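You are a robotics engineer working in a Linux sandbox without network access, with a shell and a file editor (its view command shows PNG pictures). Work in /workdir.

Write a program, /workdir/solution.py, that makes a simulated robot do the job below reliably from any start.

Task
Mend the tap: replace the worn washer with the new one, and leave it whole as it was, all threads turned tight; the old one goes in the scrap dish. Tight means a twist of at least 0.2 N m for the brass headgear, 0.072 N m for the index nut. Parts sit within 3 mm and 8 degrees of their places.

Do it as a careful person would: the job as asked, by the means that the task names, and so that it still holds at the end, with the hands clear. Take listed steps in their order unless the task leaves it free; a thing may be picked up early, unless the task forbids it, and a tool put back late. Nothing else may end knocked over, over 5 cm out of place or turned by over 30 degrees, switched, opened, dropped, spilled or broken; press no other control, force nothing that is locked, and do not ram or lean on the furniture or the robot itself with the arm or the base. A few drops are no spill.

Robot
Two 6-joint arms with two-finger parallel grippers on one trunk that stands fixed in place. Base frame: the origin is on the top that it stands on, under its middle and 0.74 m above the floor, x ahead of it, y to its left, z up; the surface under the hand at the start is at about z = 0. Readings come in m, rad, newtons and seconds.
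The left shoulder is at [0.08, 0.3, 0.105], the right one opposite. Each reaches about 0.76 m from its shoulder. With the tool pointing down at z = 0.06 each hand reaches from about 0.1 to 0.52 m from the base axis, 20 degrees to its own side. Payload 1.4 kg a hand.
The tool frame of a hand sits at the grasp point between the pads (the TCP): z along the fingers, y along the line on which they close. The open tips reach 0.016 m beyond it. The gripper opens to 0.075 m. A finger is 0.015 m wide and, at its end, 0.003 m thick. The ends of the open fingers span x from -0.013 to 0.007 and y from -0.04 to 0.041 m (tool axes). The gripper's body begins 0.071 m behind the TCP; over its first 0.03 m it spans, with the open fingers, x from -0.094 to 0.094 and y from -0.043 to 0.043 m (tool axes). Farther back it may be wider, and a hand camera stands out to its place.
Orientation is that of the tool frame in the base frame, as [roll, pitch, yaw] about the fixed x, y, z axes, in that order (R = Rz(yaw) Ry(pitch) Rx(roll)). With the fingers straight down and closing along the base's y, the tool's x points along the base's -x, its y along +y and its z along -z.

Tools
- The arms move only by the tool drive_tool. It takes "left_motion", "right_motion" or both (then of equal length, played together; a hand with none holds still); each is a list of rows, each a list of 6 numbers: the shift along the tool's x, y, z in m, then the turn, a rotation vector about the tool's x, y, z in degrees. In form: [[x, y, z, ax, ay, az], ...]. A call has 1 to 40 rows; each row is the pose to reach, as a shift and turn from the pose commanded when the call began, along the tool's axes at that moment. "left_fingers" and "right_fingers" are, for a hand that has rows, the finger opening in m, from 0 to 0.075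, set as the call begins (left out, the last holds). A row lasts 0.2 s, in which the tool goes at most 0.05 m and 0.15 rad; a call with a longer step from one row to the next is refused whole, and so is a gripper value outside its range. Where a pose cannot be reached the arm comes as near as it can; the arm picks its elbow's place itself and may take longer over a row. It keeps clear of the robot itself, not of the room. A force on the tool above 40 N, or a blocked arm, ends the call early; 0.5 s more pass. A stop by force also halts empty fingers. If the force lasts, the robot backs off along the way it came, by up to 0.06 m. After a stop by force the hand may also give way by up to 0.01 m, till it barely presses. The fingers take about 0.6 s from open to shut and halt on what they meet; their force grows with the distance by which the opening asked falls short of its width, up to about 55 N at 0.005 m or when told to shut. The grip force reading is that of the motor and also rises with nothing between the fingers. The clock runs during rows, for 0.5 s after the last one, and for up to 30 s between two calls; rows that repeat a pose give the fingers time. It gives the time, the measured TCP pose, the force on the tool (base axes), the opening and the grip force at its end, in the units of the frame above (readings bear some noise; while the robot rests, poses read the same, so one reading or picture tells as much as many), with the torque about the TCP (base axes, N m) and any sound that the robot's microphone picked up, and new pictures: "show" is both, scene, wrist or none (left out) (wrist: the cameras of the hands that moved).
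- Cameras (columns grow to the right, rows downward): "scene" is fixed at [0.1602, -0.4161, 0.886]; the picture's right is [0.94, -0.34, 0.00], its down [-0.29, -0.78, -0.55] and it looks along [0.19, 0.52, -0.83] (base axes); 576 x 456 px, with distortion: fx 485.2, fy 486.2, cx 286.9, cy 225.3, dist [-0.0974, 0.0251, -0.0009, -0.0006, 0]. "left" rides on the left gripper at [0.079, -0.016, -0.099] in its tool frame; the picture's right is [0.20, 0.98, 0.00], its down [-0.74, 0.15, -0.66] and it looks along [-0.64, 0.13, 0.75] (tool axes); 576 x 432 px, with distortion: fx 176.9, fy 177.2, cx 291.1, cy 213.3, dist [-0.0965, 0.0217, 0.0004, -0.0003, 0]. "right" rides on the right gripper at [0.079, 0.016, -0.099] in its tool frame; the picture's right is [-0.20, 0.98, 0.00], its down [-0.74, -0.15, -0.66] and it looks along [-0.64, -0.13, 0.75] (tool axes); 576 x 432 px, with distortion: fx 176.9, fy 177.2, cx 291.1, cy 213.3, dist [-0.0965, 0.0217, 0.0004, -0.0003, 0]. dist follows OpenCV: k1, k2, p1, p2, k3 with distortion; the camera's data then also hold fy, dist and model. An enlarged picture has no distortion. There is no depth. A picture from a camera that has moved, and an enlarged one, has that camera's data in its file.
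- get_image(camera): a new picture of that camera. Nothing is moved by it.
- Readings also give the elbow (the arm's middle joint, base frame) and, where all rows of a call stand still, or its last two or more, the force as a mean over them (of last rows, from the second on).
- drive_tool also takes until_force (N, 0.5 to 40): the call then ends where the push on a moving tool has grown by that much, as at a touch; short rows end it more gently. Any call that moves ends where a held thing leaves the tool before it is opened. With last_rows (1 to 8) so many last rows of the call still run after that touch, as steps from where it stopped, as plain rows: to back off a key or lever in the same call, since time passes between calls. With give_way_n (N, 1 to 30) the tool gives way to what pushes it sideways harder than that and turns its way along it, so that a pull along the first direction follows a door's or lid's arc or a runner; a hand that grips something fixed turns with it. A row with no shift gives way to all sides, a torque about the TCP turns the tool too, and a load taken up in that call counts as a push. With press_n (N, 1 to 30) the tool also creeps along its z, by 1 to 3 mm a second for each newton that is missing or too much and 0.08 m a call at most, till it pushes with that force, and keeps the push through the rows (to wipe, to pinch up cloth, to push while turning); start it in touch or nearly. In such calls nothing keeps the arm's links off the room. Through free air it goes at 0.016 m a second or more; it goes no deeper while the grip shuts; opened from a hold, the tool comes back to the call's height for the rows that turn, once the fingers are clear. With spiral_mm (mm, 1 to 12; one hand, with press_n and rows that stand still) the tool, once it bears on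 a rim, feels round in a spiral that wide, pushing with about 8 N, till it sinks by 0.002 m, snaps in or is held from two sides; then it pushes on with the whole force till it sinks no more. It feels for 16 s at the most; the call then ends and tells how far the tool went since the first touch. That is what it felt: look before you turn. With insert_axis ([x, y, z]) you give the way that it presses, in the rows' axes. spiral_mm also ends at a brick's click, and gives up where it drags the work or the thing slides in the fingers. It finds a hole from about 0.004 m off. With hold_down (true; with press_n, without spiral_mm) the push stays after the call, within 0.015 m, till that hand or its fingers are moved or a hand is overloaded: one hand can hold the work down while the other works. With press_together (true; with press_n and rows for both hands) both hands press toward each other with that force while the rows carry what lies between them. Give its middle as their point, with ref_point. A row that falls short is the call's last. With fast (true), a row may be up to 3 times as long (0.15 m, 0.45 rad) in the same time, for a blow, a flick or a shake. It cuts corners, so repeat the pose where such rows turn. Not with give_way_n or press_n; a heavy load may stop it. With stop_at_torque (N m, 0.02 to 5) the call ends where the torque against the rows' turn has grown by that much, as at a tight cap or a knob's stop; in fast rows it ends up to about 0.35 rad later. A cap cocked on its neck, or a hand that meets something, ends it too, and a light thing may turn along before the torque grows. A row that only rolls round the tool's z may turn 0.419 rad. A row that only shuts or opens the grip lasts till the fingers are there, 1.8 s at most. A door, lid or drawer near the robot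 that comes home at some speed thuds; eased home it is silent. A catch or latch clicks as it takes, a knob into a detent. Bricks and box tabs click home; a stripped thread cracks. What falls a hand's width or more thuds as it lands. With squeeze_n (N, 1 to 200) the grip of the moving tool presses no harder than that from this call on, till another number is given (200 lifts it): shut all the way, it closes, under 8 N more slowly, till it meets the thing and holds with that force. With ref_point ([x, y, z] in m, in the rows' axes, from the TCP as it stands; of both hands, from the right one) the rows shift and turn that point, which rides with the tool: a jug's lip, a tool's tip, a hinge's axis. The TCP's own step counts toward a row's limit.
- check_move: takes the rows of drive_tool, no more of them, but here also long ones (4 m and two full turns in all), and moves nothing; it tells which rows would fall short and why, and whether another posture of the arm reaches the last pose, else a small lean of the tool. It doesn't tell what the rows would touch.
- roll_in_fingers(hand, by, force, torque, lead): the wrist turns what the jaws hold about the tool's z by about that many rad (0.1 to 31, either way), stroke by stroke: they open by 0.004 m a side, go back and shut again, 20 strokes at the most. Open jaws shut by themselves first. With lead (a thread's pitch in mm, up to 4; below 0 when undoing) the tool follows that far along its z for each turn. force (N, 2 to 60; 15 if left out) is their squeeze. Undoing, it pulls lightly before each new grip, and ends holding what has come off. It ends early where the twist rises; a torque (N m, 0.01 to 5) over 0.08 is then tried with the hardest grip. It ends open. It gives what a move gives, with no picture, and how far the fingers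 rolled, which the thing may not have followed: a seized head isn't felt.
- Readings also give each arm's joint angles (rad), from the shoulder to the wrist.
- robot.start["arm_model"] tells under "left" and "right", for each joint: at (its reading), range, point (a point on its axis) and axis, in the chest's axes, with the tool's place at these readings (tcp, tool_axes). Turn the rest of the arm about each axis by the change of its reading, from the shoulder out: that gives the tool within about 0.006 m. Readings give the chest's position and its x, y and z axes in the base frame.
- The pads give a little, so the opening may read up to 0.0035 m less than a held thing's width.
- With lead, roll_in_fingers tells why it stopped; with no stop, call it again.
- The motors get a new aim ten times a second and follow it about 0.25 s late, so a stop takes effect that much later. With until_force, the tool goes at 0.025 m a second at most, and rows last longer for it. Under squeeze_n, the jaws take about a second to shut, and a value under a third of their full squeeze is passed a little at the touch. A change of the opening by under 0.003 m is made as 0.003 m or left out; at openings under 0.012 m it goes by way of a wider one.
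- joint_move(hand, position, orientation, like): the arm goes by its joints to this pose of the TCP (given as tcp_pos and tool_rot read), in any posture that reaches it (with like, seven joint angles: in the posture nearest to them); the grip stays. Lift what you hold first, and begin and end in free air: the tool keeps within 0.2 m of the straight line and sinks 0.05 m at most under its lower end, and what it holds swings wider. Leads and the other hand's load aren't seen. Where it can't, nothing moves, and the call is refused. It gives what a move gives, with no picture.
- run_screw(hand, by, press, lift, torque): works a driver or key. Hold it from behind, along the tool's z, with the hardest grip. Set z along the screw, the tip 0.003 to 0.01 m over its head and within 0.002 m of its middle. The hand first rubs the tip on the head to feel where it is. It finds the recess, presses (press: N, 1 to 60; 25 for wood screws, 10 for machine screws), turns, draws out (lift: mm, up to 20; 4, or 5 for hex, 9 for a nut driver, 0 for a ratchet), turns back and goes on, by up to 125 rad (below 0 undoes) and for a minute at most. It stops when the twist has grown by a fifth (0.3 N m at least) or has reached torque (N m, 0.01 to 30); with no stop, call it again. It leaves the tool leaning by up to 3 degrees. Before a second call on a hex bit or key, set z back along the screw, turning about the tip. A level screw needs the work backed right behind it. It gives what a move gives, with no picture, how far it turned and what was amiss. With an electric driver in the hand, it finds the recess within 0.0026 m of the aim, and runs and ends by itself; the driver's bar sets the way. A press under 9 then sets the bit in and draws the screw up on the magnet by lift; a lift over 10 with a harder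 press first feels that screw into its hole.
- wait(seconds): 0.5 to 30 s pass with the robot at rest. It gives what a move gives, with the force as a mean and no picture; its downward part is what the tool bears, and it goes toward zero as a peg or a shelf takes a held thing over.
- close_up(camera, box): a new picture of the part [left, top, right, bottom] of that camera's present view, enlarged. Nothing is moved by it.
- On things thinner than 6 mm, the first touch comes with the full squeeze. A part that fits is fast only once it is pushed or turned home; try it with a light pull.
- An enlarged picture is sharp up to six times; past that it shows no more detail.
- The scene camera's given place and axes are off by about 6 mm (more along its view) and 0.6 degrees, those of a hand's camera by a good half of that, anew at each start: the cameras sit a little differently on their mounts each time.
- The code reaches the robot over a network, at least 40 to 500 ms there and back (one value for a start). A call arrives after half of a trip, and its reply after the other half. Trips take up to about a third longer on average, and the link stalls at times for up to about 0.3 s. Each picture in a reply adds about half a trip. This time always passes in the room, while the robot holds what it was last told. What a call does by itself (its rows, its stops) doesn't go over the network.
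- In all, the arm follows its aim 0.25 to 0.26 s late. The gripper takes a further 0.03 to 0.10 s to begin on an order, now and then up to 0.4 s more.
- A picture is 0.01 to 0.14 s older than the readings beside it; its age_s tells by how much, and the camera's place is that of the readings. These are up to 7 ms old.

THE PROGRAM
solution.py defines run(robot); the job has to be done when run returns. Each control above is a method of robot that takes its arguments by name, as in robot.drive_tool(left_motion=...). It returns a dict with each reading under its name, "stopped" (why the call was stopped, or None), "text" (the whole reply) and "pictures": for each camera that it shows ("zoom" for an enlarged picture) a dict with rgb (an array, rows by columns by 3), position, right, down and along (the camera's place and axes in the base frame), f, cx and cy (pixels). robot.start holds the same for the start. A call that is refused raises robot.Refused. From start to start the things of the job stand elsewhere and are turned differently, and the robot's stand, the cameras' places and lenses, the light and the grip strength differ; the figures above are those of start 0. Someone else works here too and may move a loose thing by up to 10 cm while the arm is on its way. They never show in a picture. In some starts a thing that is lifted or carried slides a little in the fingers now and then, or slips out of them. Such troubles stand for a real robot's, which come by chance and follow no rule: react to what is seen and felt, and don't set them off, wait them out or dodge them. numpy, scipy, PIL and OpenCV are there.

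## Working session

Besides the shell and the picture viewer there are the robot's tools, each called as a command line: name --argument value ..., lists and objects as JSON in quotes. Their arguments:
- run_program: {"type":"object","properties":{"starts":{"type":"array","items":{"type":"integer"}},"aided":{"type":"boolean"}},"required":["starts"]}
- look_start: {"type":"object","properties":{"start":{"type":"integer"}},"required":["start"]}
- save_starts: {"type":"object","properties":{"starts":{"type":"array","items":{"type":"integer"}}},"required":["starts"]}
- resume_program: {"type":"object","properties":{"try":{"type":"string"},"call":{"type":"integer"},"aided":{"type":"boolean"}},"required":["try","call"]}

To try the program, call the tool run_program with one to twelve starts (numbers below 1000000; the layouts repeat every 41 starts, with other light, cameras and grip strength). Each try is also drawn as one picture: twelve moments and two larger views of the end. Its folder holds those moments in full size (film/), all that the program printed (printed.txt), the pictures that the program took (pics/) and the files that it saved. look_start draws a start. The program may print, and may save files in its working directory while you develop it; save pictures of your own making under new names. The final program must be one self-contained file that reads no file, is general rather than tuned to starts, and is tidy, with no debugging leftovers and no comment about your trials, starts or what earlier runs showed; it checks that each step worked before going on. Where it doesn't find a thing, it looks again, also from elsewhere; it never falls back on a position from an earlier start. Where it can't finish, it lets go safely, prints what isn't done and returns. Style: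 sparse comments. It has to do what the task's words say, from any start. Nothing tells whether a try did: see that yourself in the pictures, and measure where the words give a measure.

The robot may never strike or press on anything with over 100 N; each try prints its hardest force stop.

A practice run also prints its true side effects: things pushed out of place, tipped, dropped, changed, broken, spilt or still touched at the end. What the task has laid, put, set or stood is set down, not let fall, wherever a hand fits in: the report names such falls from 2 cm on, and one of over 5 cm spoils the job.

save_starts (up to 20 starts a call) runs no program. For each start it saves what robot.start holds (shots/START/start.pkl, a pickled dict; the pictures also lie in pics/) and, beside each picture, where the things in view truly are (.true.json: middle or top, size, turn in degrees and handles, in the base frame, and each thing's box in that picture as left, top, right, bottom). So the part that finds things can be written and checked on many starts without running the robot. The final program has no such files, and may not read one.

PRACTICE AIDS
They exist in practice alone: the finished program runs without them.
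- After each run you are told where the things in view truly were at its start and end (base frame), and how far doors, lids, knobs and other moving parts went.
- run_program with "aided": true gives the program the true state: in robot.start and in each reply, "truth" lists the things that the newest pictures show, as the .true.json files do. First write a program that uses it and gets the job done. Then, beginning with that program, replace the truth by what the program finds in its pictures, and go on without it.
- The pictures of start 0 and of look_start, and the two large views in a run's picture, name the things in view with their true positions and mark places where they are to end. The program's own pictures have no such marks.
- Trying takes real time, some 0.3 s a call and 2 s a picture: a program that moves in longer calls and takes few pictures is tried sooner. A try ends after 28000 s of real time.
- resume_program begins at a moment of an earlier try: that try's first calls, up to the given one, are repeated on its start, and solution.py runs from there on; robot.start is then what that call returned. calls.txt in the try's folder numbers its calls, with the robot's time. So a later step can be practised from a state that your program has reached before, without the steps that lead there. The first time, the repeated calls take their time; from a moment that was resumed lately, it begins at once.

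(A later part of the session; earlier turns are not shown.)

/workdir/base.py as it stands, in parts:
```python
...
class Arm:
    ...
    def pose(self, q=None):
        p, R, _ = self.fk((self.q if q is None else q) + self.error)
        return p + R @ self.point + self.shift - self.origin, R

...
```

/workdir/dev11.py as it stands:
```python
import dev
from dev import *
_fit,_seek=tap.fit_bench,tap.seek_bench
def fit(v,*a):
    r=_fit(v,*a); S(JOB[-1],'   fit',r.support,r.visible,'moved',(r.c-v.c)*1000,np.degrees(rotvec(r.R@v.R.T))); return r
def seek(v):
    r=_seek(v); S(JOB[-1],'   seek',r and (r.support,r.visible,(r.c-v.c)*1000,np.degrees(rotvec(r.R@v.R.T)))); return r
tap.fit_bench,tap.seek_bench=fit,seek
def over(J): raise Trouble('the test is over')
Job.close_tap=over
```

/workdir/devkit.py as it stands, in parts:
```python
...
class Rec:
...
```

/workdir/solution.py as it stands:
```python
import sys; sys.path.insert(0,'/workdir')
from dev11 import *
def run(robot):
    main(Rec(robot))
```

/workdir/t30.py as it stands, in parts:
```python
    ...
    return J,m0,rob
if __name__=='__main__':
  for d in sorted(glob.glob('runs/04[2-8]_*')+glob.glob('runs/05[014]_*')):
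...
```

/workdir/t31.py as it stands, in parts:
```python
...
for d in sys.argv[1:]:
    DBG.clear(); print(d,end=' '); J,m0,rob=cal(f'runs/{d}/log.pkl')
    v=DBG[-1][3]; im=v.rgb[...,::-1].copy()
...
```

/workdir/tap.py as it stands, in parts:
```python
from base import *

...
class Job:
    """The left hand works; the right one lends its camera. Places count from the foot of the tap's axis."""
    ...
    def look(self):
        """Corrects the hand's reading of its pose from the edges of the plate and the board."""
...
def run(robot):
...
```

```bash
cd /workdir && cp solution_v10.py solution.py; sed -n '/worn_scrapped/,$p' runs/057_start414/dev.txt | cut -c1-230; echo; grep -E " fit | seek " runs/057_start414/dev.txt | head -14 | cut -c1-150
```

```text
127 == worn_scrapped True t 0
130 == stand_back None t 295
132    fit [ 7 97] [ 90 179] moved [ 10.4  -3.7 -11.9] [ 0.6 -3.3  2.9]
132 look p [  17.2 -100.1  159.1] yaw -42 tilt 22.0 side 2.3 gap 25.5 Tz 0.06
133 == stand_back None t 0
135    fit [  0 149] [ 57 175] moved [11.3  3.9  3.5] [ 4.  -0.2 -1.5]
135 look p [ -46.8 -192.   162.5] yaw -26 tilt 24.9 side -4.6 gap 25.5 Tz 0.02
136 confirm new washer None 0.026 new [ -63 -243   29] y-22 t0
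136 spot new washer None 0.026 new [ -63 -243   29] y-22 t0
138    fit [25 81] [ 80 260] moved [-10.3   0.   -2.5] [-2.7  2.   0.4]
138 look p [-10.9  97.  161.1] yaw -21 tilt 14.5 side -3.3 gap 25.5 Tz -0.01
139 spot new washer [ -55.1 -219.     9. ] up [  0.   0. 100.] 0.172 new [ -63 -243   29] y-22 t0
139 stance [ -55.1 -219.    39.5] 0.0
139 == stand_back None t 0
143    fit [ 0 80] [  1 149] moved [ 0.  -1.4  1.4] [-0.8 -0.3 -0.3]
143    seek (array([  4, 140]), array([  4, 148]), array([28.2,  8.1, 16.1]), array([ 0.4,  0.9, -1.5]))
143 look p [ -29.8 -214.2   64.2] yaw -60 tilt 23.3 side -0.6 gap 25.5 Tz -0.01
144 confirm new washer None 0.045 new [ -63 -243   29] y-22 t0
144 reach None p [ -29.8 -214.2   64.2] yaw -60 tilt 23.3 side -0.6 gap 25.5 Tz -0.01
145 == fetch None t 320
146 == stand_back None t 323
148    fit [ 16 150] [ 16 158] moved [ 3.8 -3.1  1.8] [ 0.6  0.6 -0.1]
148 look p [ -55.7 -201.7  164. ] yaw -58 tilt 26.4 side -0.3 gap 25.5 Tz -0.03
149 == stand_back None t 0
151    fit [ 36 153] [ 61 182] moved [ 1.5 -2.8  1.5] [1.4 0.3 0.3]
151 look p [ -60.1 -200.6  162.6] yaw -24 tilt 24.8 side -6.1 gap 25.5 Tz 0.01
152 confirm new washer [ -58.8 -245.7    9. ] up [  0.   0. 100.] 0.259 new [ -63 -243   29] y-22 t0
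152 spot new washer [ -58.8 -245.7    9. ] up [  0.   0. 100.] 0.259 new [ -63 -243   29] y-22 t0
153 stance [ -58.8 -245.7   39.5] 0.0
153 == stand_back None t 0
157    fit [  0 133] [  0 142] moved [-2.1  2.2  2.3] [1.5 0.5 0.4]
157 look p [ -58.8 -243.    55.1] yaw -60 tilt 25.5 side 0.4 gap 25.5 Tz -0.03
158 confirm new washer [ -62.4 -243.2    9. ] up [  0.   0. 100.] 0.287 new [ -63 -243   29] y-22 t0
170 reach [ -62.4 -243.2   39.5] p [ -61.8 -243.4   39.6] yaw -60 tilt 23.9 side 0.3 gap 25.5 Tz 0.03
171 grip True p [ -61.9 -243.4   39.7] yaw -60 tilt 23.8 side 0.3 gap 6.7 Tz 0.05 42.1
172 == fetch None t 362
176    seek (array([ 54, 231]), array([ 80, 316]), array([-3. , -2.3, -0.8]), array([1. , 0.5, 0.3]))
177 == watch None t 376
179    fit [55 91] [118 191] moved [ 11.9  -5.3 -14.6] [-0.3  0.6  0.1]
179 look p [10.2 -5.7 73. ] yaw -35 tilt 24.1 side -0.6 gap 6.7 Tz -0.04
180 gauge False [17.] p [10.2 -5.7 73. ] yaw -35 tilt 24.1 side -0.6 gap 6.7 Tz -0.04 point [12.8  0.  43.9] lean 24.2 new [-16  -6  92] y4 t1
182 gauge False [10.] p [10.7 -5.6 81.8] yaw -35 tilt 25.4 side -0.6 gap 6.7 Tz 0.01 point [12.8  0.  43.9] lean 24.2 new [-16  -6 100] y4 t2
184 gauge False [10.] p [11.4 -5.8 91.5] yaw -35 tilt 26.8 side -0.6 gap 6.7 Tz 0.01 point [12.8  0.  43.9] lean 24.2 new [-16  -6 109] y4 t3
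186 gauge False [10.] p [ 11.9  -5.7 101.1] yaw -35 tilt 28.2 side -0.6 gap 6.7 Tz -0.03 point [12.8  0.  43.9] lean 24.2 new [-16  -6 117] y4 t5
189 == stand_back None t 400
190 stance [ -20. -150.    9.] 0.0
191 == stand_back None t 402
196 set down [ -20. -150.    9.] p [ -20.6 -150.2   41.8] yaw -51 tilt 24.5 side 0.0 gap 25.5 Tz 0.04
198 == stand_back None t 418
198 END headgear [39 54 64] y-17 t0 | handle [39 54 85] y-15 t0 | nut [ 39  54 103] y-13 t0 | new [  -5 -157   16] y102 t100 | worn [ -1 174  33] y-63 t0 | seal [ 0  0 69] y-90 t0 | dish [  0 175  20] y-90 t0

16    seek (array([ 89, 200]), array([119, 229]), array([ 30.4, -35.3,  -1.3]), array([3.3, 2.7, 1. ]))
25    seek (array([ 57, 292]), array([ 80, 362]), array([ 13.9, -36.5,  -1.5]), array([-1.3,  5.2, -0.2]))
28    fit [ 72 223] [120 256] moved [-0.7 -4.4  6.1] [0.  0.2 0.1]
30    fit [ 82 203] [120 235] moved [ 0.5 -1.7 -1.5] [ 0.1  0.7 -0.1]
97    fit [ 94 195] [114 222] moved [-1.5 -3.6  5.6] [ 0.2  0.3 -0. ]
105    fit [ 83 182] [120 205] moved [ 0.1  4.9 -6. ] [0.7 0.4 0.1]
117    fit [ 57 220] [ 80 247] moved [-5.3 -6.8 -2.8] [-0.1  0.1 -0.1]
120    fit [ 34 161] [ 77 195] moved [-5.  -7.7 -0.9] [-0.   0.2  0.3]
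126    fit [ 42 190] [ 80 203] moved [-1.2 -0.5  0.9] [0.  0.1 0.1]
132    fit [ 7 97] [ 90 179] moved [ 10.4  -3.7 -11.9] [ 0.6 -3.3  2.9]
135    fit [  0 149] [ 57 175] moved [11.3  3.9  3.5] [ 4.  -0.2 -1.5]
138    fit [25 81] [ 80 260] moved [-10.3   0.   -2.5] [-2.7  2.   0.4]
143    fit [ 0 80] [  1 149] moved [ 0.  -1.4  1.4] [-0.8 -0.3 -0.3]
143    seek (array([  4, 140]), array([  4, 148]), array([28.2,  8.1, 16.1]), array([ 0.4,  0.9, -1.5]))
```

```bash
cd /workdir && nproc && cp tap.py tap_v10.py && cp base.py base_v10.py && cat > t32.py <<'EOF'
"""Replays logs and keeps every look: picture, believed pose."""
import sys,glob,os,pickle,types,json
from multiprocessing import Pool
from devkit import *
def module(ver):
    m=types.ModuleType('m'); exec(open(f'base_v{ver}.py').read()+open(f'tap_v{ver}.py').read().replace('from base import *',''),m.__dict__); return m
def one(d):
    n=int(os.path.basename(d)[:3]); m=module(10 if n>=57 else 9 if n>=50 else 8)
    rob=Rec(None,d+'/log.pkl',quiet=True); out=[]; look=m.Job.look
    def spy(J):
        pic=J.hand.picture
        def keep(*a):
            v=pic(*a); out.append(dict(run=d[5:],n=rob.n,rgb=cv2.imencode('.png',v.rgb)[1],c=v.c,R=v.R,f=v.f,pp=v.pp,dist=v.dist,tip=J.hand.pose()[0],held=bool(J.hand.held))); return v
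        J.hand.picture=keep
        try: return look(J)
        finally: del J.hand.picture
    m.Job.look=spy
    try: m.run(rob)
    except BaseException as e: pass
    return out
if __name__=='__main__':
    ds=[d for d in sorted(glob.glob('runs/04[2678]_*')+glob.glob('runs/05[0147]_*')) if os.path.exists(d+'/log.pkl')]
    with Pool(os.cpu_count()) as p: L=sum(p.map(one,ds,1),[])
    pickle.dump(L,open('looks.pkl','wb')); print(len(ds),len(L))
EOF
time OMP_NUM_THREADS=1 OPENBLAS_NUM_THREADS=1 python t32.py 2>&1 | grep -v "^Stopped\|^The hands" | tail -3
```

```text
2
34 209
real	1m5.577s
user	1m58.744s
sys	0m3.630s
```

```bash
cd /workdir && ls && wc -l base.py tap.py solution.py && cmp solution.py solution_v10.py; cat build.py
```

```text
__pycache__
ba.py
ba2.py
base.py
base_v1.py
base_v10.py
base_v2.py
base_v3.py
base_v4.py
base_v5.py
base_v6.py
base_v7.py
base_v8.py
base_v9.py
build.py
collect.py
core.py
dev.py
dev1.py
dev10.py
dev11.py
dev12.py
dev2.py
dev3.py
dev4.py
dev5.py
dev6.py
dev7.py
dev8.py
dev9.py
devkit.py
harness.py
job.py
kin.py
last.sh
looks.pkl
mk.sh
mont.py
moved.py
old
pics
pics_of.py
rp.py
runs
scen.txt
sheet.py
shots
solution.py
solution_v10.py
solution_v3.py
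solution_v6.py
solution_v9.py
start0
t1.py
t10.py
t11.py
t12.py
t13.py
t14.py
t15.py
t16.py
t17.py
t18.py
t19.py
t2.py
t20.py
t21.py
t22.py
t23.py
t24.py
t25.py
t26.py
t27.py
t28.py
t3.py
t30.py
t31.py
t32.py
t4.py
t5.py
t6.py
t7.py
t8.py
t9.py
t_col.py
t_find.py
t_h.py
tab.py
tap.py
tap_v1.py
tap_v10.py
tap_v2.py
tap_v3.py
tap_v4.py
tap_v5.py
tap_v6.py
tap_v7.py
tap_v8.py
tap_v9.py
views
vis.py
vv.py
   486 base.py
   945 tap.py
  1474 solution.py
  2905 total
"""Joins base.py and tap.py into the one file solution.py, without the lines that serve the logging."""
import re
b, t = open('/workdir/base.py').read(), open('/workdir/tap.py').read()
t = t.replace('from base import *\n\n', '')
k = t.index('\ndef heading')
b = b.replace('\nclass Trouble', t[:k] + '\nclass Trouble', 1)
s = '''"""Mends the tap: unscrews its top in one piece, changes the washer, screws the top back and tightens it."""\n''' + b + t[k:]
s = re.sub(r'^ +self\.(scores|best|reply) = .*\n', '', s, flags=re.M)
s = re.sub(r'^ *SCORES.*\n', '', s, flags=re.M)
s = re.sub(r'\n+(?=(def |class |# Lengths))', '\n\n\n', s)
open('/workdir/solution.py', 'w').write(s)
```

```bash
cd /workdir && cat base.py
```

```text
from collections import namedtuple
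from itertools import product

import cv2
import numpy as np
from scipy.ndimage import gaussian_filter1d
from scipy.spatial.transform import Rotation

X, Y, Z = np.eye(3)
DOWN = np.diag([-1.0, 1.0, -1.0])
JOINTS = [0, 1, 3, 4, 5, 6]
TIP = np.array([0.0, 0.0, 0.016])
TILT = np.radians(15)
LEAST_BEND = 0.58  # of the elbow: near full stretch the hand strays from its readings
STIFFNESS = np.array([80, 90, 80, 15, 15, 10])
GREEN = np.float32([115, 142, 115])
BOARD = dict(x=-0.03, half=(0.133, 0.248), top=0.009)
PLATE = dict(half=(0.06, 0.075), top=0.023, round=0.0015)

class Trouble(Exception):
    pass

class Lost(Trouble):
    pass

def wrap(a, period=2 * np.pi):
    return (a + period / 2) % period - period / 2

def unit(v):
    return v / np.linalg.norm(v, axis=-1, keepdims=True)

def rot(v):
    return cv2.Rodrigues(np.asarray(v, float).reshape(3, 1))[0]

def rotvec(R):
    w = np.array([R[2, 1] - R[1, 2], R[0, 2] - R[2, 0], R[1, 0] - R[0, 1]]) / 2
    s, c = np.linalg.norm(w), (np.trace(R) - 1) / 2
    if s < 1e-6:
        return w if c > 0 else cv2.Rodrigues(R)[0].ravel()
    return w / s * np.arctan2(s, c)

def square(M):
    U, _, V = np.linalg.svd(np.array(M, float))
    return U @ V

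def attitude(yaw, lean, cant=0.0):
    return rot(Z * yaw) @ rot(X * cant) @ rot(-Y * lean) @ DOWN

class View:
    def __init__(self, pic):
        self.rgb = np.asarray(pic['rgb'])
        self.c = np.array(pic['position'], float)
        self.R = square(np.array([pic['right'], pic['down'], pic['along']]).T)
        self.f = np.array([pic['f'], pic.get('fy', pic['f'])])
        self.pp = np.array([pic['cx'], pic['cy']])
        self.dist = pic.get('dist')
        self.h, self.w = self.rgb.shape[:2]

    def at(self, c, R):
        v = object.__new__(View)
        v.__dict__.update(self.__dict__, c=c, R=R)
        return v

    def px(self, P):
        d = (P - self.c) @ self.R
        xy = d[..., :2] / np.maximum(d[..., 2:], 1e-3)
        if self.dist is not None:
            k1, k2, p1, p2, _ = self.dist
            x, y = xy[..., 0], xy[..., 1]
            r = x * x + y * y
            g = 1 + k1 * r + k2 * r * r
            xy = np.stack([x * g + 2 * p1 * x * y + p2 * (r + 2 * x * x),
                           y * g + p1 * (r + 2 * y * y) + 2 * p2 * x * y], -1)
        return xy * self.f + self.pp

    def ray(self, uv):
        xy = (np.array(uv, float) - self.pp) / self.f
        if self.dist is not None:
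            xy = cv2.undistortPoints(xy.reshape(-1, 1, 2), np.eye(3), np.array(self.dist, float)).reshape(xy.shape)
        return unit(np.concatenate([xy, np.ones(xy.shape[:-1] + (1,))], -1) @ self.R.T)

    def on_level(self, uv, z):
        r = self.ray(uv)
        return self.c + r * ((z - self.c[2]) / r[..., 2:])

    def inside(self, uv, margin=3):
        return (uv > margin).all(-1) & (uv < [self.w - 1 - margin, self.h - 1 - margin]).all(-1)

def sample(F, uv):
    uv = np.asarray(uv, np.float32)
    shape = uv.shape[:-1] + F.shape[2:]
    if not uv.size:
        return np.zeros(shape, np.float32)
    uv = uv.reshape(-1, *uv.shape[-2:])
    return cv2.remap(F, uv[..., 0].copy(), uv[..., 1].copy(), cv2.INTER_LINEAR, borderMode=cv2.BORDER_REPLICATE).reshape(shape)

def scan(F, uv, n, reach, sigma=1.0):
    s = np.arange(-reach - 3, reach + 3.01, 0.5)
    profile = sample(F, uv[:, None] + s[None, :, None] * n[:, None])
    g = gaussian_filter1d(profile, sigma * 2, axis=1, order=1, mode='nearest') * 2
    if g.ndim == 3:
        g = np.linalg.norm(g, axis=2)
    k, i = g[:, 6:-6].argmax(1) + 6, np.arange(len(uv))
    a, b, c = g[i, k - 1], g[i, k], g[i, k + 1]
    return s[k] + 0.25 * np.clip((a - c) / np.minimum(a - 2 * b + c, -1e-9), -2, 2), b * ((b >= a) & (b >= c))

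def board_colour(view, placed=True):
    """The green of the board, taken from where it should show or, if its place is not known, from everywhere."""
    I = cv2.GaussianBlur(view.rgb.astype(np.float32), (0, 0), 1) + 4
    if placed:
        x, y = (np.arange(-half, half, 0.006) for half in BOARD['half'])
        uv = view.px((x[:, None, None] + BOARD['x']) * X + y[None, :, None] * Y + Z * BOARD['top'])
        I = sample(I, uv)[view.inside(uv)]
    r, g, b = np.log(I).reshape(-1, 3).T
    green = (np.abs(2 * g - r - b - 0.44) < (0.22 if placed else 0.17)) & (np.abs(b - r) < 0.28) & (g > np.log(40))
    return np.median(I.reshape(-1, 3)[green], 0) if green.sum() > 50 else GREEN

def balanced(view, blur=0.8):
    return (cv2.GaussianBlur(view.rgb.astype(np.float32), (0, 0), blur) + 4) / view.board

def tints(I):
    L = np.log(I)
    return L[..., 0] - L[..., 1], L[..., 2] - L[..., 1]

def greenness(I):
    a, b = tints(I)
    return np.exp(-(a * a + b * b) / (2 * 0.15 ** 2))

def is_red(I):
    a, b = tints(I)
    return (a > 0.9) & (b > -0.3)

def is_blue(I):
    a, b = tints(I)
    return (b - a > 0.5) & (b > 0.4)

def is_brass(I):
    a, b = tints(I)
    return (b < -0.45) & (a > 0.2)

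def is_dull(I):
    a, b = tints(I)
    return (np.abs(a - 0.38) < 0.23) & (np.abs(b + 0.07) < 0.19) & (I[..., 1] < 0.85)

def blobs(mask, least):
    _, labels, stats, _ = cv2.connectedComponentsWithStats(mask.astype(np.uint8))
    return [labels == k for k in np.argsort(-stats[:, 4]) if k and stats[k, 4] >= least]

def find_bench(view):
    """Where the green board with the plate on it shows best, and how well."""
    return max((match_bench(view, colour) for colour in (board_colour(view, False), GREEN)), key=lambda found: found[1])

def match_bench(view, colour):
    view.board = colour
    step = 0.004
    x, y = np.arange(-0.1, 0.85, step), np.arange(-0.8, 0.8, step)
    uv = view.px(x[:, None, None] * X + y[None, :, None] * Y + Z * 0.012)
    green = np.float32(sample(greenness(balanced(view)), uv) * view.inside(uv))
    u, w = np.meshgrid(np.arange(-50, 51) * step, np.arange(-72, 73) * step, indexing='ij')
    beyond = np.maximum(np.abs(u - BOARD['x']) - BOARD['half'][0], np.abs(w) - BOARD['half'][1])
    pattern = np.where(beyond < 0, 1, -1.0 * (beyond < 0.035))
    pattern[(np.abs(u) < PLATE['half'][0]) & (np.abs(w) < PLATE['half'][1])] = -3
    score = cv2.filter2D(green, -1, np.float32(pattern), borderType=cv2.BORDER_CONSTANT) / (pattern > 0).sum()
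    i, j = np.unravel_index(score.argmax(), score.shape)
    return np.array([x[i], y[j], 0]), score[i, j]

def bench_edges(c):
    P, N, T, kind = [], [], [], []
    for axis, sign in [(0, 1), (0, -1), (1, 1), (1, -1)]:
        n, t = np.eye(3)[axis] * sign, np.eye(3)[1 - axis]
        half, rho = PLATE['half'], PLATE['round']
        beyond = c @ n - half[axis]
        e = n * (half[axis] - rho) + Z * (BOARD['top'] + rho if beyond > 0 else PLATE['top'] - rho)
        m = unit(np.cross(t, e - c))
        m *= np.sign(m @ n)
        P.append(e + m * rho + np.linspace(-1, 1, 40)[:, None] * (half[1 - axis] - 0.004) * t)
        N += [m] * 40
        kind += [2 if beyond > 0 else 0] * 40
        half = BOARD['half']
        e = X * BOARD['x'] + Z * BOARD['top'] + n * half[axis]
        P.append(e + np.linspace(-1, 1, 100)[:, None] * (half[1 - axis] - 0.006) * t)
        N += [-n] * 100
        kind += [1] * 100
        T += [t] * 140
    return np.concatenate(P), np.array(N), np.array(T), np.array(kind)

def edge_normals(v, P, N, T):
    uv = v.px(P)
    t = unit(v.px(P + T * 1e-4) - uv + 1e-12)
    n = np.stack([t[:, 1], -t[:, 0]], 1)
    n *= np.sign(((v.px(P + N * 1e-4) - uv) * n).sum(1))[:, None]
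    return uv, n, v.inside(uv) & (unit(P - v.c) @ v.R[:, 2] > 0.3)

def fit_bench(v, first=None):
    """The camera's pose at which the edges of plate and board fit; `first` is the reading, if that is far off."""
    rough, first = first is not None, first or v
    v.board = board_colour(v)
    I = balanced(v)
    F = [I[..., 1] - 0.66 * I[..., 2], I[..., 1] - 0.82 * I[..., 0]]
    for reach in [10] * rough + [10, 6, 4] + [3] * rough + [2, 2]:
        P, N, T, kind = bench_edges(v.c)
        uv, n, ok = edge_normals(v, P, N, T)
        ok &= kind < 2
        P, kind, uv, n = P[ok], kind[ok], uv[ok], n[ok]
        offset, strength = np.zeros((2, len(P)))
        for k in set(kind):
            offset[kind == k], strength[kind == k] = scan(F[k], uv[kind == k], n[kind == k], reach)
        e = uv + n * offset[:, None]
        out, ins = np.log(sample(I, e + n * 4)), np.log(sample(I, e - n * 4))
        good = (strength > 0.015) & (np.abs(out[:, 1] - out[:, 0]) < 0.15) & (np.abs(out[:, 1] - out[:, 2]) < 0.17)
        good &= np.where(kind == 0, ins[:, 2] - ins[:, 1], ins[:, 0] - ins[:, 1]) > 0.15
        P, n, e = P[good], n[good], e[good]
        for _ in range(3):
            def residual(x):
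                return ((v.at(v.c + x[:3], rot(x[3:]) @ v.R).px(P) - e) * n).sum(1)
            r = residual(np.zeros(6))
            J = np.array([(residual(d * 1e-5) - r) / 1e-5 for d in np.eye(6)]).T
            w = 1 / (1 + (r / (reach * 0.25)) ** 2)
            prior = np.repeat([1e3, 30] if rough else [3e4, 700], 3)
            moved = np.r_[v.c - first.c, rotvec(v.R @ first.R.T)]
            H = J.T @ (J * w[:, None]) + np.diag(prior)
            x = -np.linalg.solve(H, J.T @ (w * r) + prior * moved)
            v = v.at(v.c + x[:3], rot(x[3:]) @ v.R)
    v.support = np.bincount(kind[good][np.abs(r) < 0.7], minlength=2)
    v.visible = np.bincount(kind, minlength=2)
    return v

def seek_bench(v):
    """Like fit_bench, for a camera that may be turned by up to about 15 degrees from its reading."""
    v.board = board_colour(v)
    green = cv2.GaussianBlur(np.float32(greenness(balanced(v))), (0, 0), 2.5)
    P, N, T, _ = (a[::4] for a in bench_edges(v.c))
    d = unit(P - v.c)
    n = unit(np.cross(T, d))
    n *= np.sign((n * N).sum(1))[:, None] * 0.025
    turns = np.radians(list(product(range(-15, 16), range(-15, 16), range(-12, 13, 3))))
    Q = v.R @ Rotation.from_rotvec(turns).as_matrix() @ v.R.T
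    outer, inner = (v.px(v.c + (d + side * n) @ Q) for side in (1, -1))
    shown = v.inside(outer, 0) & v.inside(inner, 0) & (d @ v.R[:, 2] > 0.3)
    score, fits = ((sample(green, outer) - sample(green, inner)) * shown).sum(1), []
    for _ in range(4):
        k = score.argmax()
        fits.append(fit_bench(v.at(v.c, Q[k] @ v.R), v))
        score[np.linalg.norm(turns - turns[k], axis=1) < 0.07] = -np.inf
    best = max(fits, key=lambda fit: fit.support.sum())
    return best if best.support.sum() >= 130 and (best.support >= 0.4 * best.visible).all() else None

class Arm:
    def __init__(self, robot, side):
        self.robot, self.side = robot, side
        start = robot.start
        model, chest = start['arm_model'][side], np.array(start['chest position'])
        self.zero, self.limits = np.array(model['at'])[JOINTS], np.array(model['range'])[JOINTS]
        self.limits[2, 0] = LEAST_BEND
        self.points, self.axes = np.array(model['point'])[JOINTS] + chest, unit(np.array(model['axis'])[JOINTS])
        self.tool = (np.array(model['tcp']) + chest, square(np.array(model['tool_axes']).T))
        self.lag = np.array([[8, 19, 11, 18, 17, 14], [-8, -24, -18, -18, -17, -15]]) * 1e-3
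        self.kick = np.abs(self.lag) * 1.5
        self.error = np.zeros(6)
        self.point, self.held, self.board = TIP, None, GREEN
        self.origin, self.shift = np.zeros((2, 3))
        self.take(start)
        self.aim = self.q
        self.lens = View(start['pictures'][side])
        p, R = self.read
        self.mount = (R.T @ (self.lens.c - p), R.T @ self.lens.R)

    def fk(self, q):
        R, t, axes, points = np.eye(3), np.zeros(3), [], []
        for a, p, d in zip(self.axes, self.points, q - self.zero):
            axes.append(R @ a)
            points.append(R @ p + t)
            Q = rot(a * d)
            t, R = t + R @ (p - Q @ p), R @ Q
        p, axes = R @ self.tool[0] + t, np.array(axes)
        return p, R @ self.tool[1], np.vstack([np.cross(axes, p - np.array(points)).T, axes.T])

    def ik(self, p, R, q):
        for _ in range(60):
            p0, R0, J = self.fk(q)
            e = np.r_[p - p0, rotvec(R @ R0.T)]
            if np.abs(e).max() < 1e-6:
                return wrap(q)
            d = np.linalg.solve(J.T @ J + 1e-7 * np.eye(6), J.T @ e)
            q = q + d * min(1, 0.3 / np.abs(d).max())
        return None

    def take(self, reply):
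        get = lambda key: np.array(reply[self.side + '_' + key])
        p, R = get('tcp_pos'), Rotation.from_euler('xyz', get('tool_rot')).as_matrix()
        self.angles = get('joint angles')
        q = self.angles[JOINTS]
        p0, R0, J = self.fk(q)
        w = np.array([1e4] * 3 + [2e3] * 3)
        A = np.vstack([J * w[:, None], np.eye(6) * 2500])
        self.q = q + np.linalg.lstsq(A, np.r_[np.r_[p - p0, rotvec(R @ R0.T)] * w, np.zeros(6)], rcond=None)[0]
        self.read = (p, R)
        self.gap, self.torque = float(get('finger_gap')), get('ft_torque')
        self.reply = reply
        return reply

    def pose(self, q=None):
        p, R, _ = self.fk((self.q if q is None else q) + self.error)
        return p + R @ self.point + self.shift - self.origin, R

    def joints(self, p, R, near=None):
        if near is None:
            near = np.array([self.bearing(p), 0.9, 1.3, 1.1, 1.55, 0])
        q = self.ik(p + self.origin - self.shift - R @ self.point, R, near + self.error)
        if q is None or (np.abs(q - self.error - self.limits.mean(1)) > np.ptp(self.limits, axis=1) / 2 - 0.03).any():
            raise Trouble('a place is out of reach')
        return q - self.error

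    def bearing(self, p):
        d = p + self.origin - self.points[0]
        return np.arctan2(d[1], d[0])

    def sync(self):
        """Makes the commanded pose, from which all rows count, a known one."""
        p, R = self.read
        self.aim = self.q
        try:
            self.take(self.robot.joint_move(hand=self.side, position=p.tolist(), like=self.angles.tolist(),
                                            orientation=Rotation.from_matrix(R).as_euler('xyz').tolist()))
        except self.robot.Refused:
            pass

    def motion(self, postures):
        p0, R0, _ = self.fk(self.aim)
        return {self.side + '_motion': [np.r_[R0.T @ (p - p0), np.degrees(rotvec(R0.T @ R))].tolist()
                                        for p, R, _ in map(self.fk, postures)]}

    def has_room(self, postures):
        """Whether the robot's body and other arm leave room for these postures."""
        return 'would meet' not in self.robot.check_move(**self.motion(postures))['text']

    def send(self, aims, **options):
        steps, last = [], self.aim
        for q in aims:
            q = np.clip(q, self.limits[:, 0] + 0.02, self.limits[:, 1] - 0.02)
            (p0, R0, _), (p, R, _) = self.fk(last), self.fk(q)
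            n = int(max(np.linalg.norm(p - p0) / 0.045, np.linalg.norm(rotvec(R0.T @ R)) / 0.14)) + 1
            steps += [last + (q - last) * (k + 1) / n for k in range(n)]
            last = q
        for k in range(0, len(steps), 40):
            reply = self.take(self.robot.drive_tool(**self.motion(steps[k:k + 40]), **options))
            self.aim = steps[k:k + 40][-1]
            halted = reply['stopped'] or 'out of reach' in reply['text']
            if halted:
                self.sync()
            if self.held and self.gap < 0.003:
                raise Lost(f'the {self.held.name} slipped out of the fingers')
            if halted:
                return False
        return True

    def sag(self, q):
        return self.held.weight * self.fk(q)[2][2] / STIFFNESS if self.held else 0

    def follow(self, path, hold=3, learn=True, relax=True, **options):
        middle = self.lag.mean(0)
        aims, last, lead = [], self.q, middle
        for q in path:
            d = q - last
            lead = np.where(d > 3e-4, self.lag[0], np.where(d < -3e-4, self.lag[1], lead))
            aims.append(q + lead + self.sag(q))
            last = q
        before = self.q
        arrived = self.send(aims + aims[-1:] * hold + [last + middle + self.sag(last)] * relax, **options)
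        if learn and arrived:
            tail = last - ([before] + list(path))[max(0, len(path) - 4)]
            for j in range(6):
                if abs(tail[j]) > 0.012 and abs(last[j] - self.q[j]) < 0.02:
                    self.lag[int(tail[j] < 0), j] += 0.4 * (last[j] - self.q[j])
        return arrived

    def levers(self, q):
        """How the steered point moves with each joint."""
        _, R, J = self.fk(q + self.error)
        return J[:3] + np.cross(J[3:].T, R @ self.point).T

    def line(self, p, R=None, step=0.03):
        """A way on which the steered point goes straight while the wrist turns evenly or, without R, stays stiff."""
        (p0, R0), goal = self.pose(), self.q if R is None else self.joints(p, R)
        turn = max(np.linalg.norm(rotvec(R0.T @ self.pose(goal)[1])), np.abs(goal - self.q)[3:].max())
        n, path = int(max(np.linalg.norm(p - p0) / step, turn / 0.11)) + 1, []
        for share in np.arange(1, n + 1) / n:
            q = self.q + (goal - self.q) * share
            for _ in range(3):
                J = self.levers(q)[:, :4]
                q[:4] += np.linalg.solve(J.T @ J + np.diag([1, 1, 1, 30]) * 1e-3, J.T @ (p0 + (p - p0) * share - self.pose(q)[0]))
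            path.append(q)
        return path

    def move(self, p, R=None, step=0.03, **options):
        return self.follow(self.line(np.array(p, float), R, step), **options)

    def trim(self, p, side=0.0005, height=0.0006):
        """Nudges three joints with short pulses, against their friction, till the steered point is at p.

        Gives up where something is in the way, which shows as the other joints yield. Tells if it came near."""
        use, others, first = [0, 1, 3], [2, 4, 5], self.q
        for _ in range(10):
            e = p - self.pose()[0]
            if np.hypot(*e[:2]) < side and abs(e[2]) < height or np.abs(self.q - first)[others].max() > 0.015:
                break
            J, want = self.levers(self.q)[:, use], np.zeros(6)
            want[use] = np.linalg.solve(J, e)
            want[use] *= np.abs(want[use]) * np.linalg.norm(J, axis=0) > np.array([side, height, side]) * 0.55
            way, before = (want < 0).astype(int), self.q
            rest = before + self.lag.mean(0) + self.sag(before)
            pulse = np.sign(want) * (self.kick[way, range(6)] + 1.2 * np.abs(want))
            self.send([rest + pulse] * 2 + [rest])
            short = (want - (self.q - before)) * np.sign(want)
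            stuck = (want != 0) & (short > 0.7 * np.abs(want))
            self.kick[way, range(6)] += np.where(stuck, 0.1 * self.kick[way, range(6)], np.clip(0.6 * short, -0.004, 0.003))
            self.kick = np.minimum(self.kick, 0.07)
        return np.linalg.norm(p - self.pose()[0]) < 0.006

    def lower(self, z, rows=4, **options):
        q = self.q.copy()
        for _ in range(3):
            q[1] += (z - self.pose(q)[0][2]) / self.levers(q)[2, 1]
        self.follow([self.q + (q - self.q) * (k + 1) / rows for k in range(rows)], **options)

    def above(self, p, R, height):
        q = self.joints(np.array(p, float), R)
        q[1] -= height / np.hypot(*(p + self.origin - self.points[1])[:2])
        return self.pose(q)

    def fingers(self, gap, rows=4, **options):
        self.send([self.aim] * rows, **{self.side + '_fingers': float(gap)}, **options)

    def camera(self, view=None):
        p, R = self.pose()
        view = (view or self.lens).at(p + R @ (self.mount[0] - self.point), R @ self.mount[1])
        view.board = self.board
        return view

    def picture(self, point=None, half=48):
        if point is None:
            return self.camera(View(self.robot.get_image(camera=self.side)['pictures'][self.side]))
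        size = np.array([half, half * 0.75])
        uv = np.clip(self.camera().px(np.array(point, float)), size, [self.lens.w, self.lens.h] - size)
        reply = self.robot.close_up(camera=self.side, box=[int(a) for a in np.r_[uv - size, uv + size]])
        return self.camera(View(reply['pictures']['zoom']))

    def correct(self, view):
        R = view.R @ self.mount[1].T
        tip = view.c - R @ (self.mount[0] - self.point)
        self.shift = np.zeros(3)
        w = np.array([1e3] * 3 + [200] * 3)
        for _ in range(2):
            p0, R0, J = self.fk(self.q + self.error)
            e = np.r_[tip + self.origin - R @ self.point - p0, rotvec(R @ R0.T)]
            A = np.vstack([J * w[:, None], np.eye(6) * 25])
            self.error = self.error + np.linalg.lstsq(A, np.r_[e * w, -self.error * 25], rcond=None)[0]
        self.shift = tip - self.pose()[0]

    def measure_mount(self):
        """The camera's place on the tool, from where the open fingertips show; None if their outline isn't clean."""
        p, R = self.pose()
        mark = p + R[:, 0] * 0.006
        v = self.picture(mark, 76)
        up = unit(np.cross(mark - v.c, R[:, 1]))
        up *= np.sign(up @ R[:, 2])
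        across, along = np.arange(-0.018, 0.018, 1e-4), np.arange(0.014, -0.016, -1e-4)
        bright = cv2.GaussianBlur(v.rgb.max(2).astype(np.float32), (0, 0), 0.7)
        span, ends = self.gap + 0.0034, []
        for sign in (-1, 1):
            P = mark + (sign * span / 2 + across)[None, :, None] * R[:, 1] + along[:, None, None] * up
            I = sample(bright, v.px(P))
            dark = I < (np.percentile(I[-40:], 10) + np.median(I[:40])) / 2
            labels = cv2.connectedComponents(dark.astype(np.uint8))[1]
            if not dark[-1].any():
                return None
            finger = labels == np.bincount(labels[-1][dark[-1]]).argmax()
            top = np.argmax(finger.sum(1) >= 15)
            forks = (np.diff(finger[top + 8:top + 50].astype(int), axis=1) > 0).sum(1) > 1
            if not 10 < top < 260 or finger[top + 20].sum() > 65 or forks.sum() > 3:
                return None
            ends.append(P[top, 0] + R[:, 1] * np.nonzero(finger[top + 5:top + 20])[1].mean() * 1e-4)
        scale = span / np.linalg.norm(ends[1] - ends[0])
        if abs((ends[1] - ends[0]) @ up) > 0.002 or abs(scale - 1) > 0.14:
            return None
        return self.mount[0] + R.T @ (mark - (np.mean(ends, 0) - v.c) * scale - v.c)
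```

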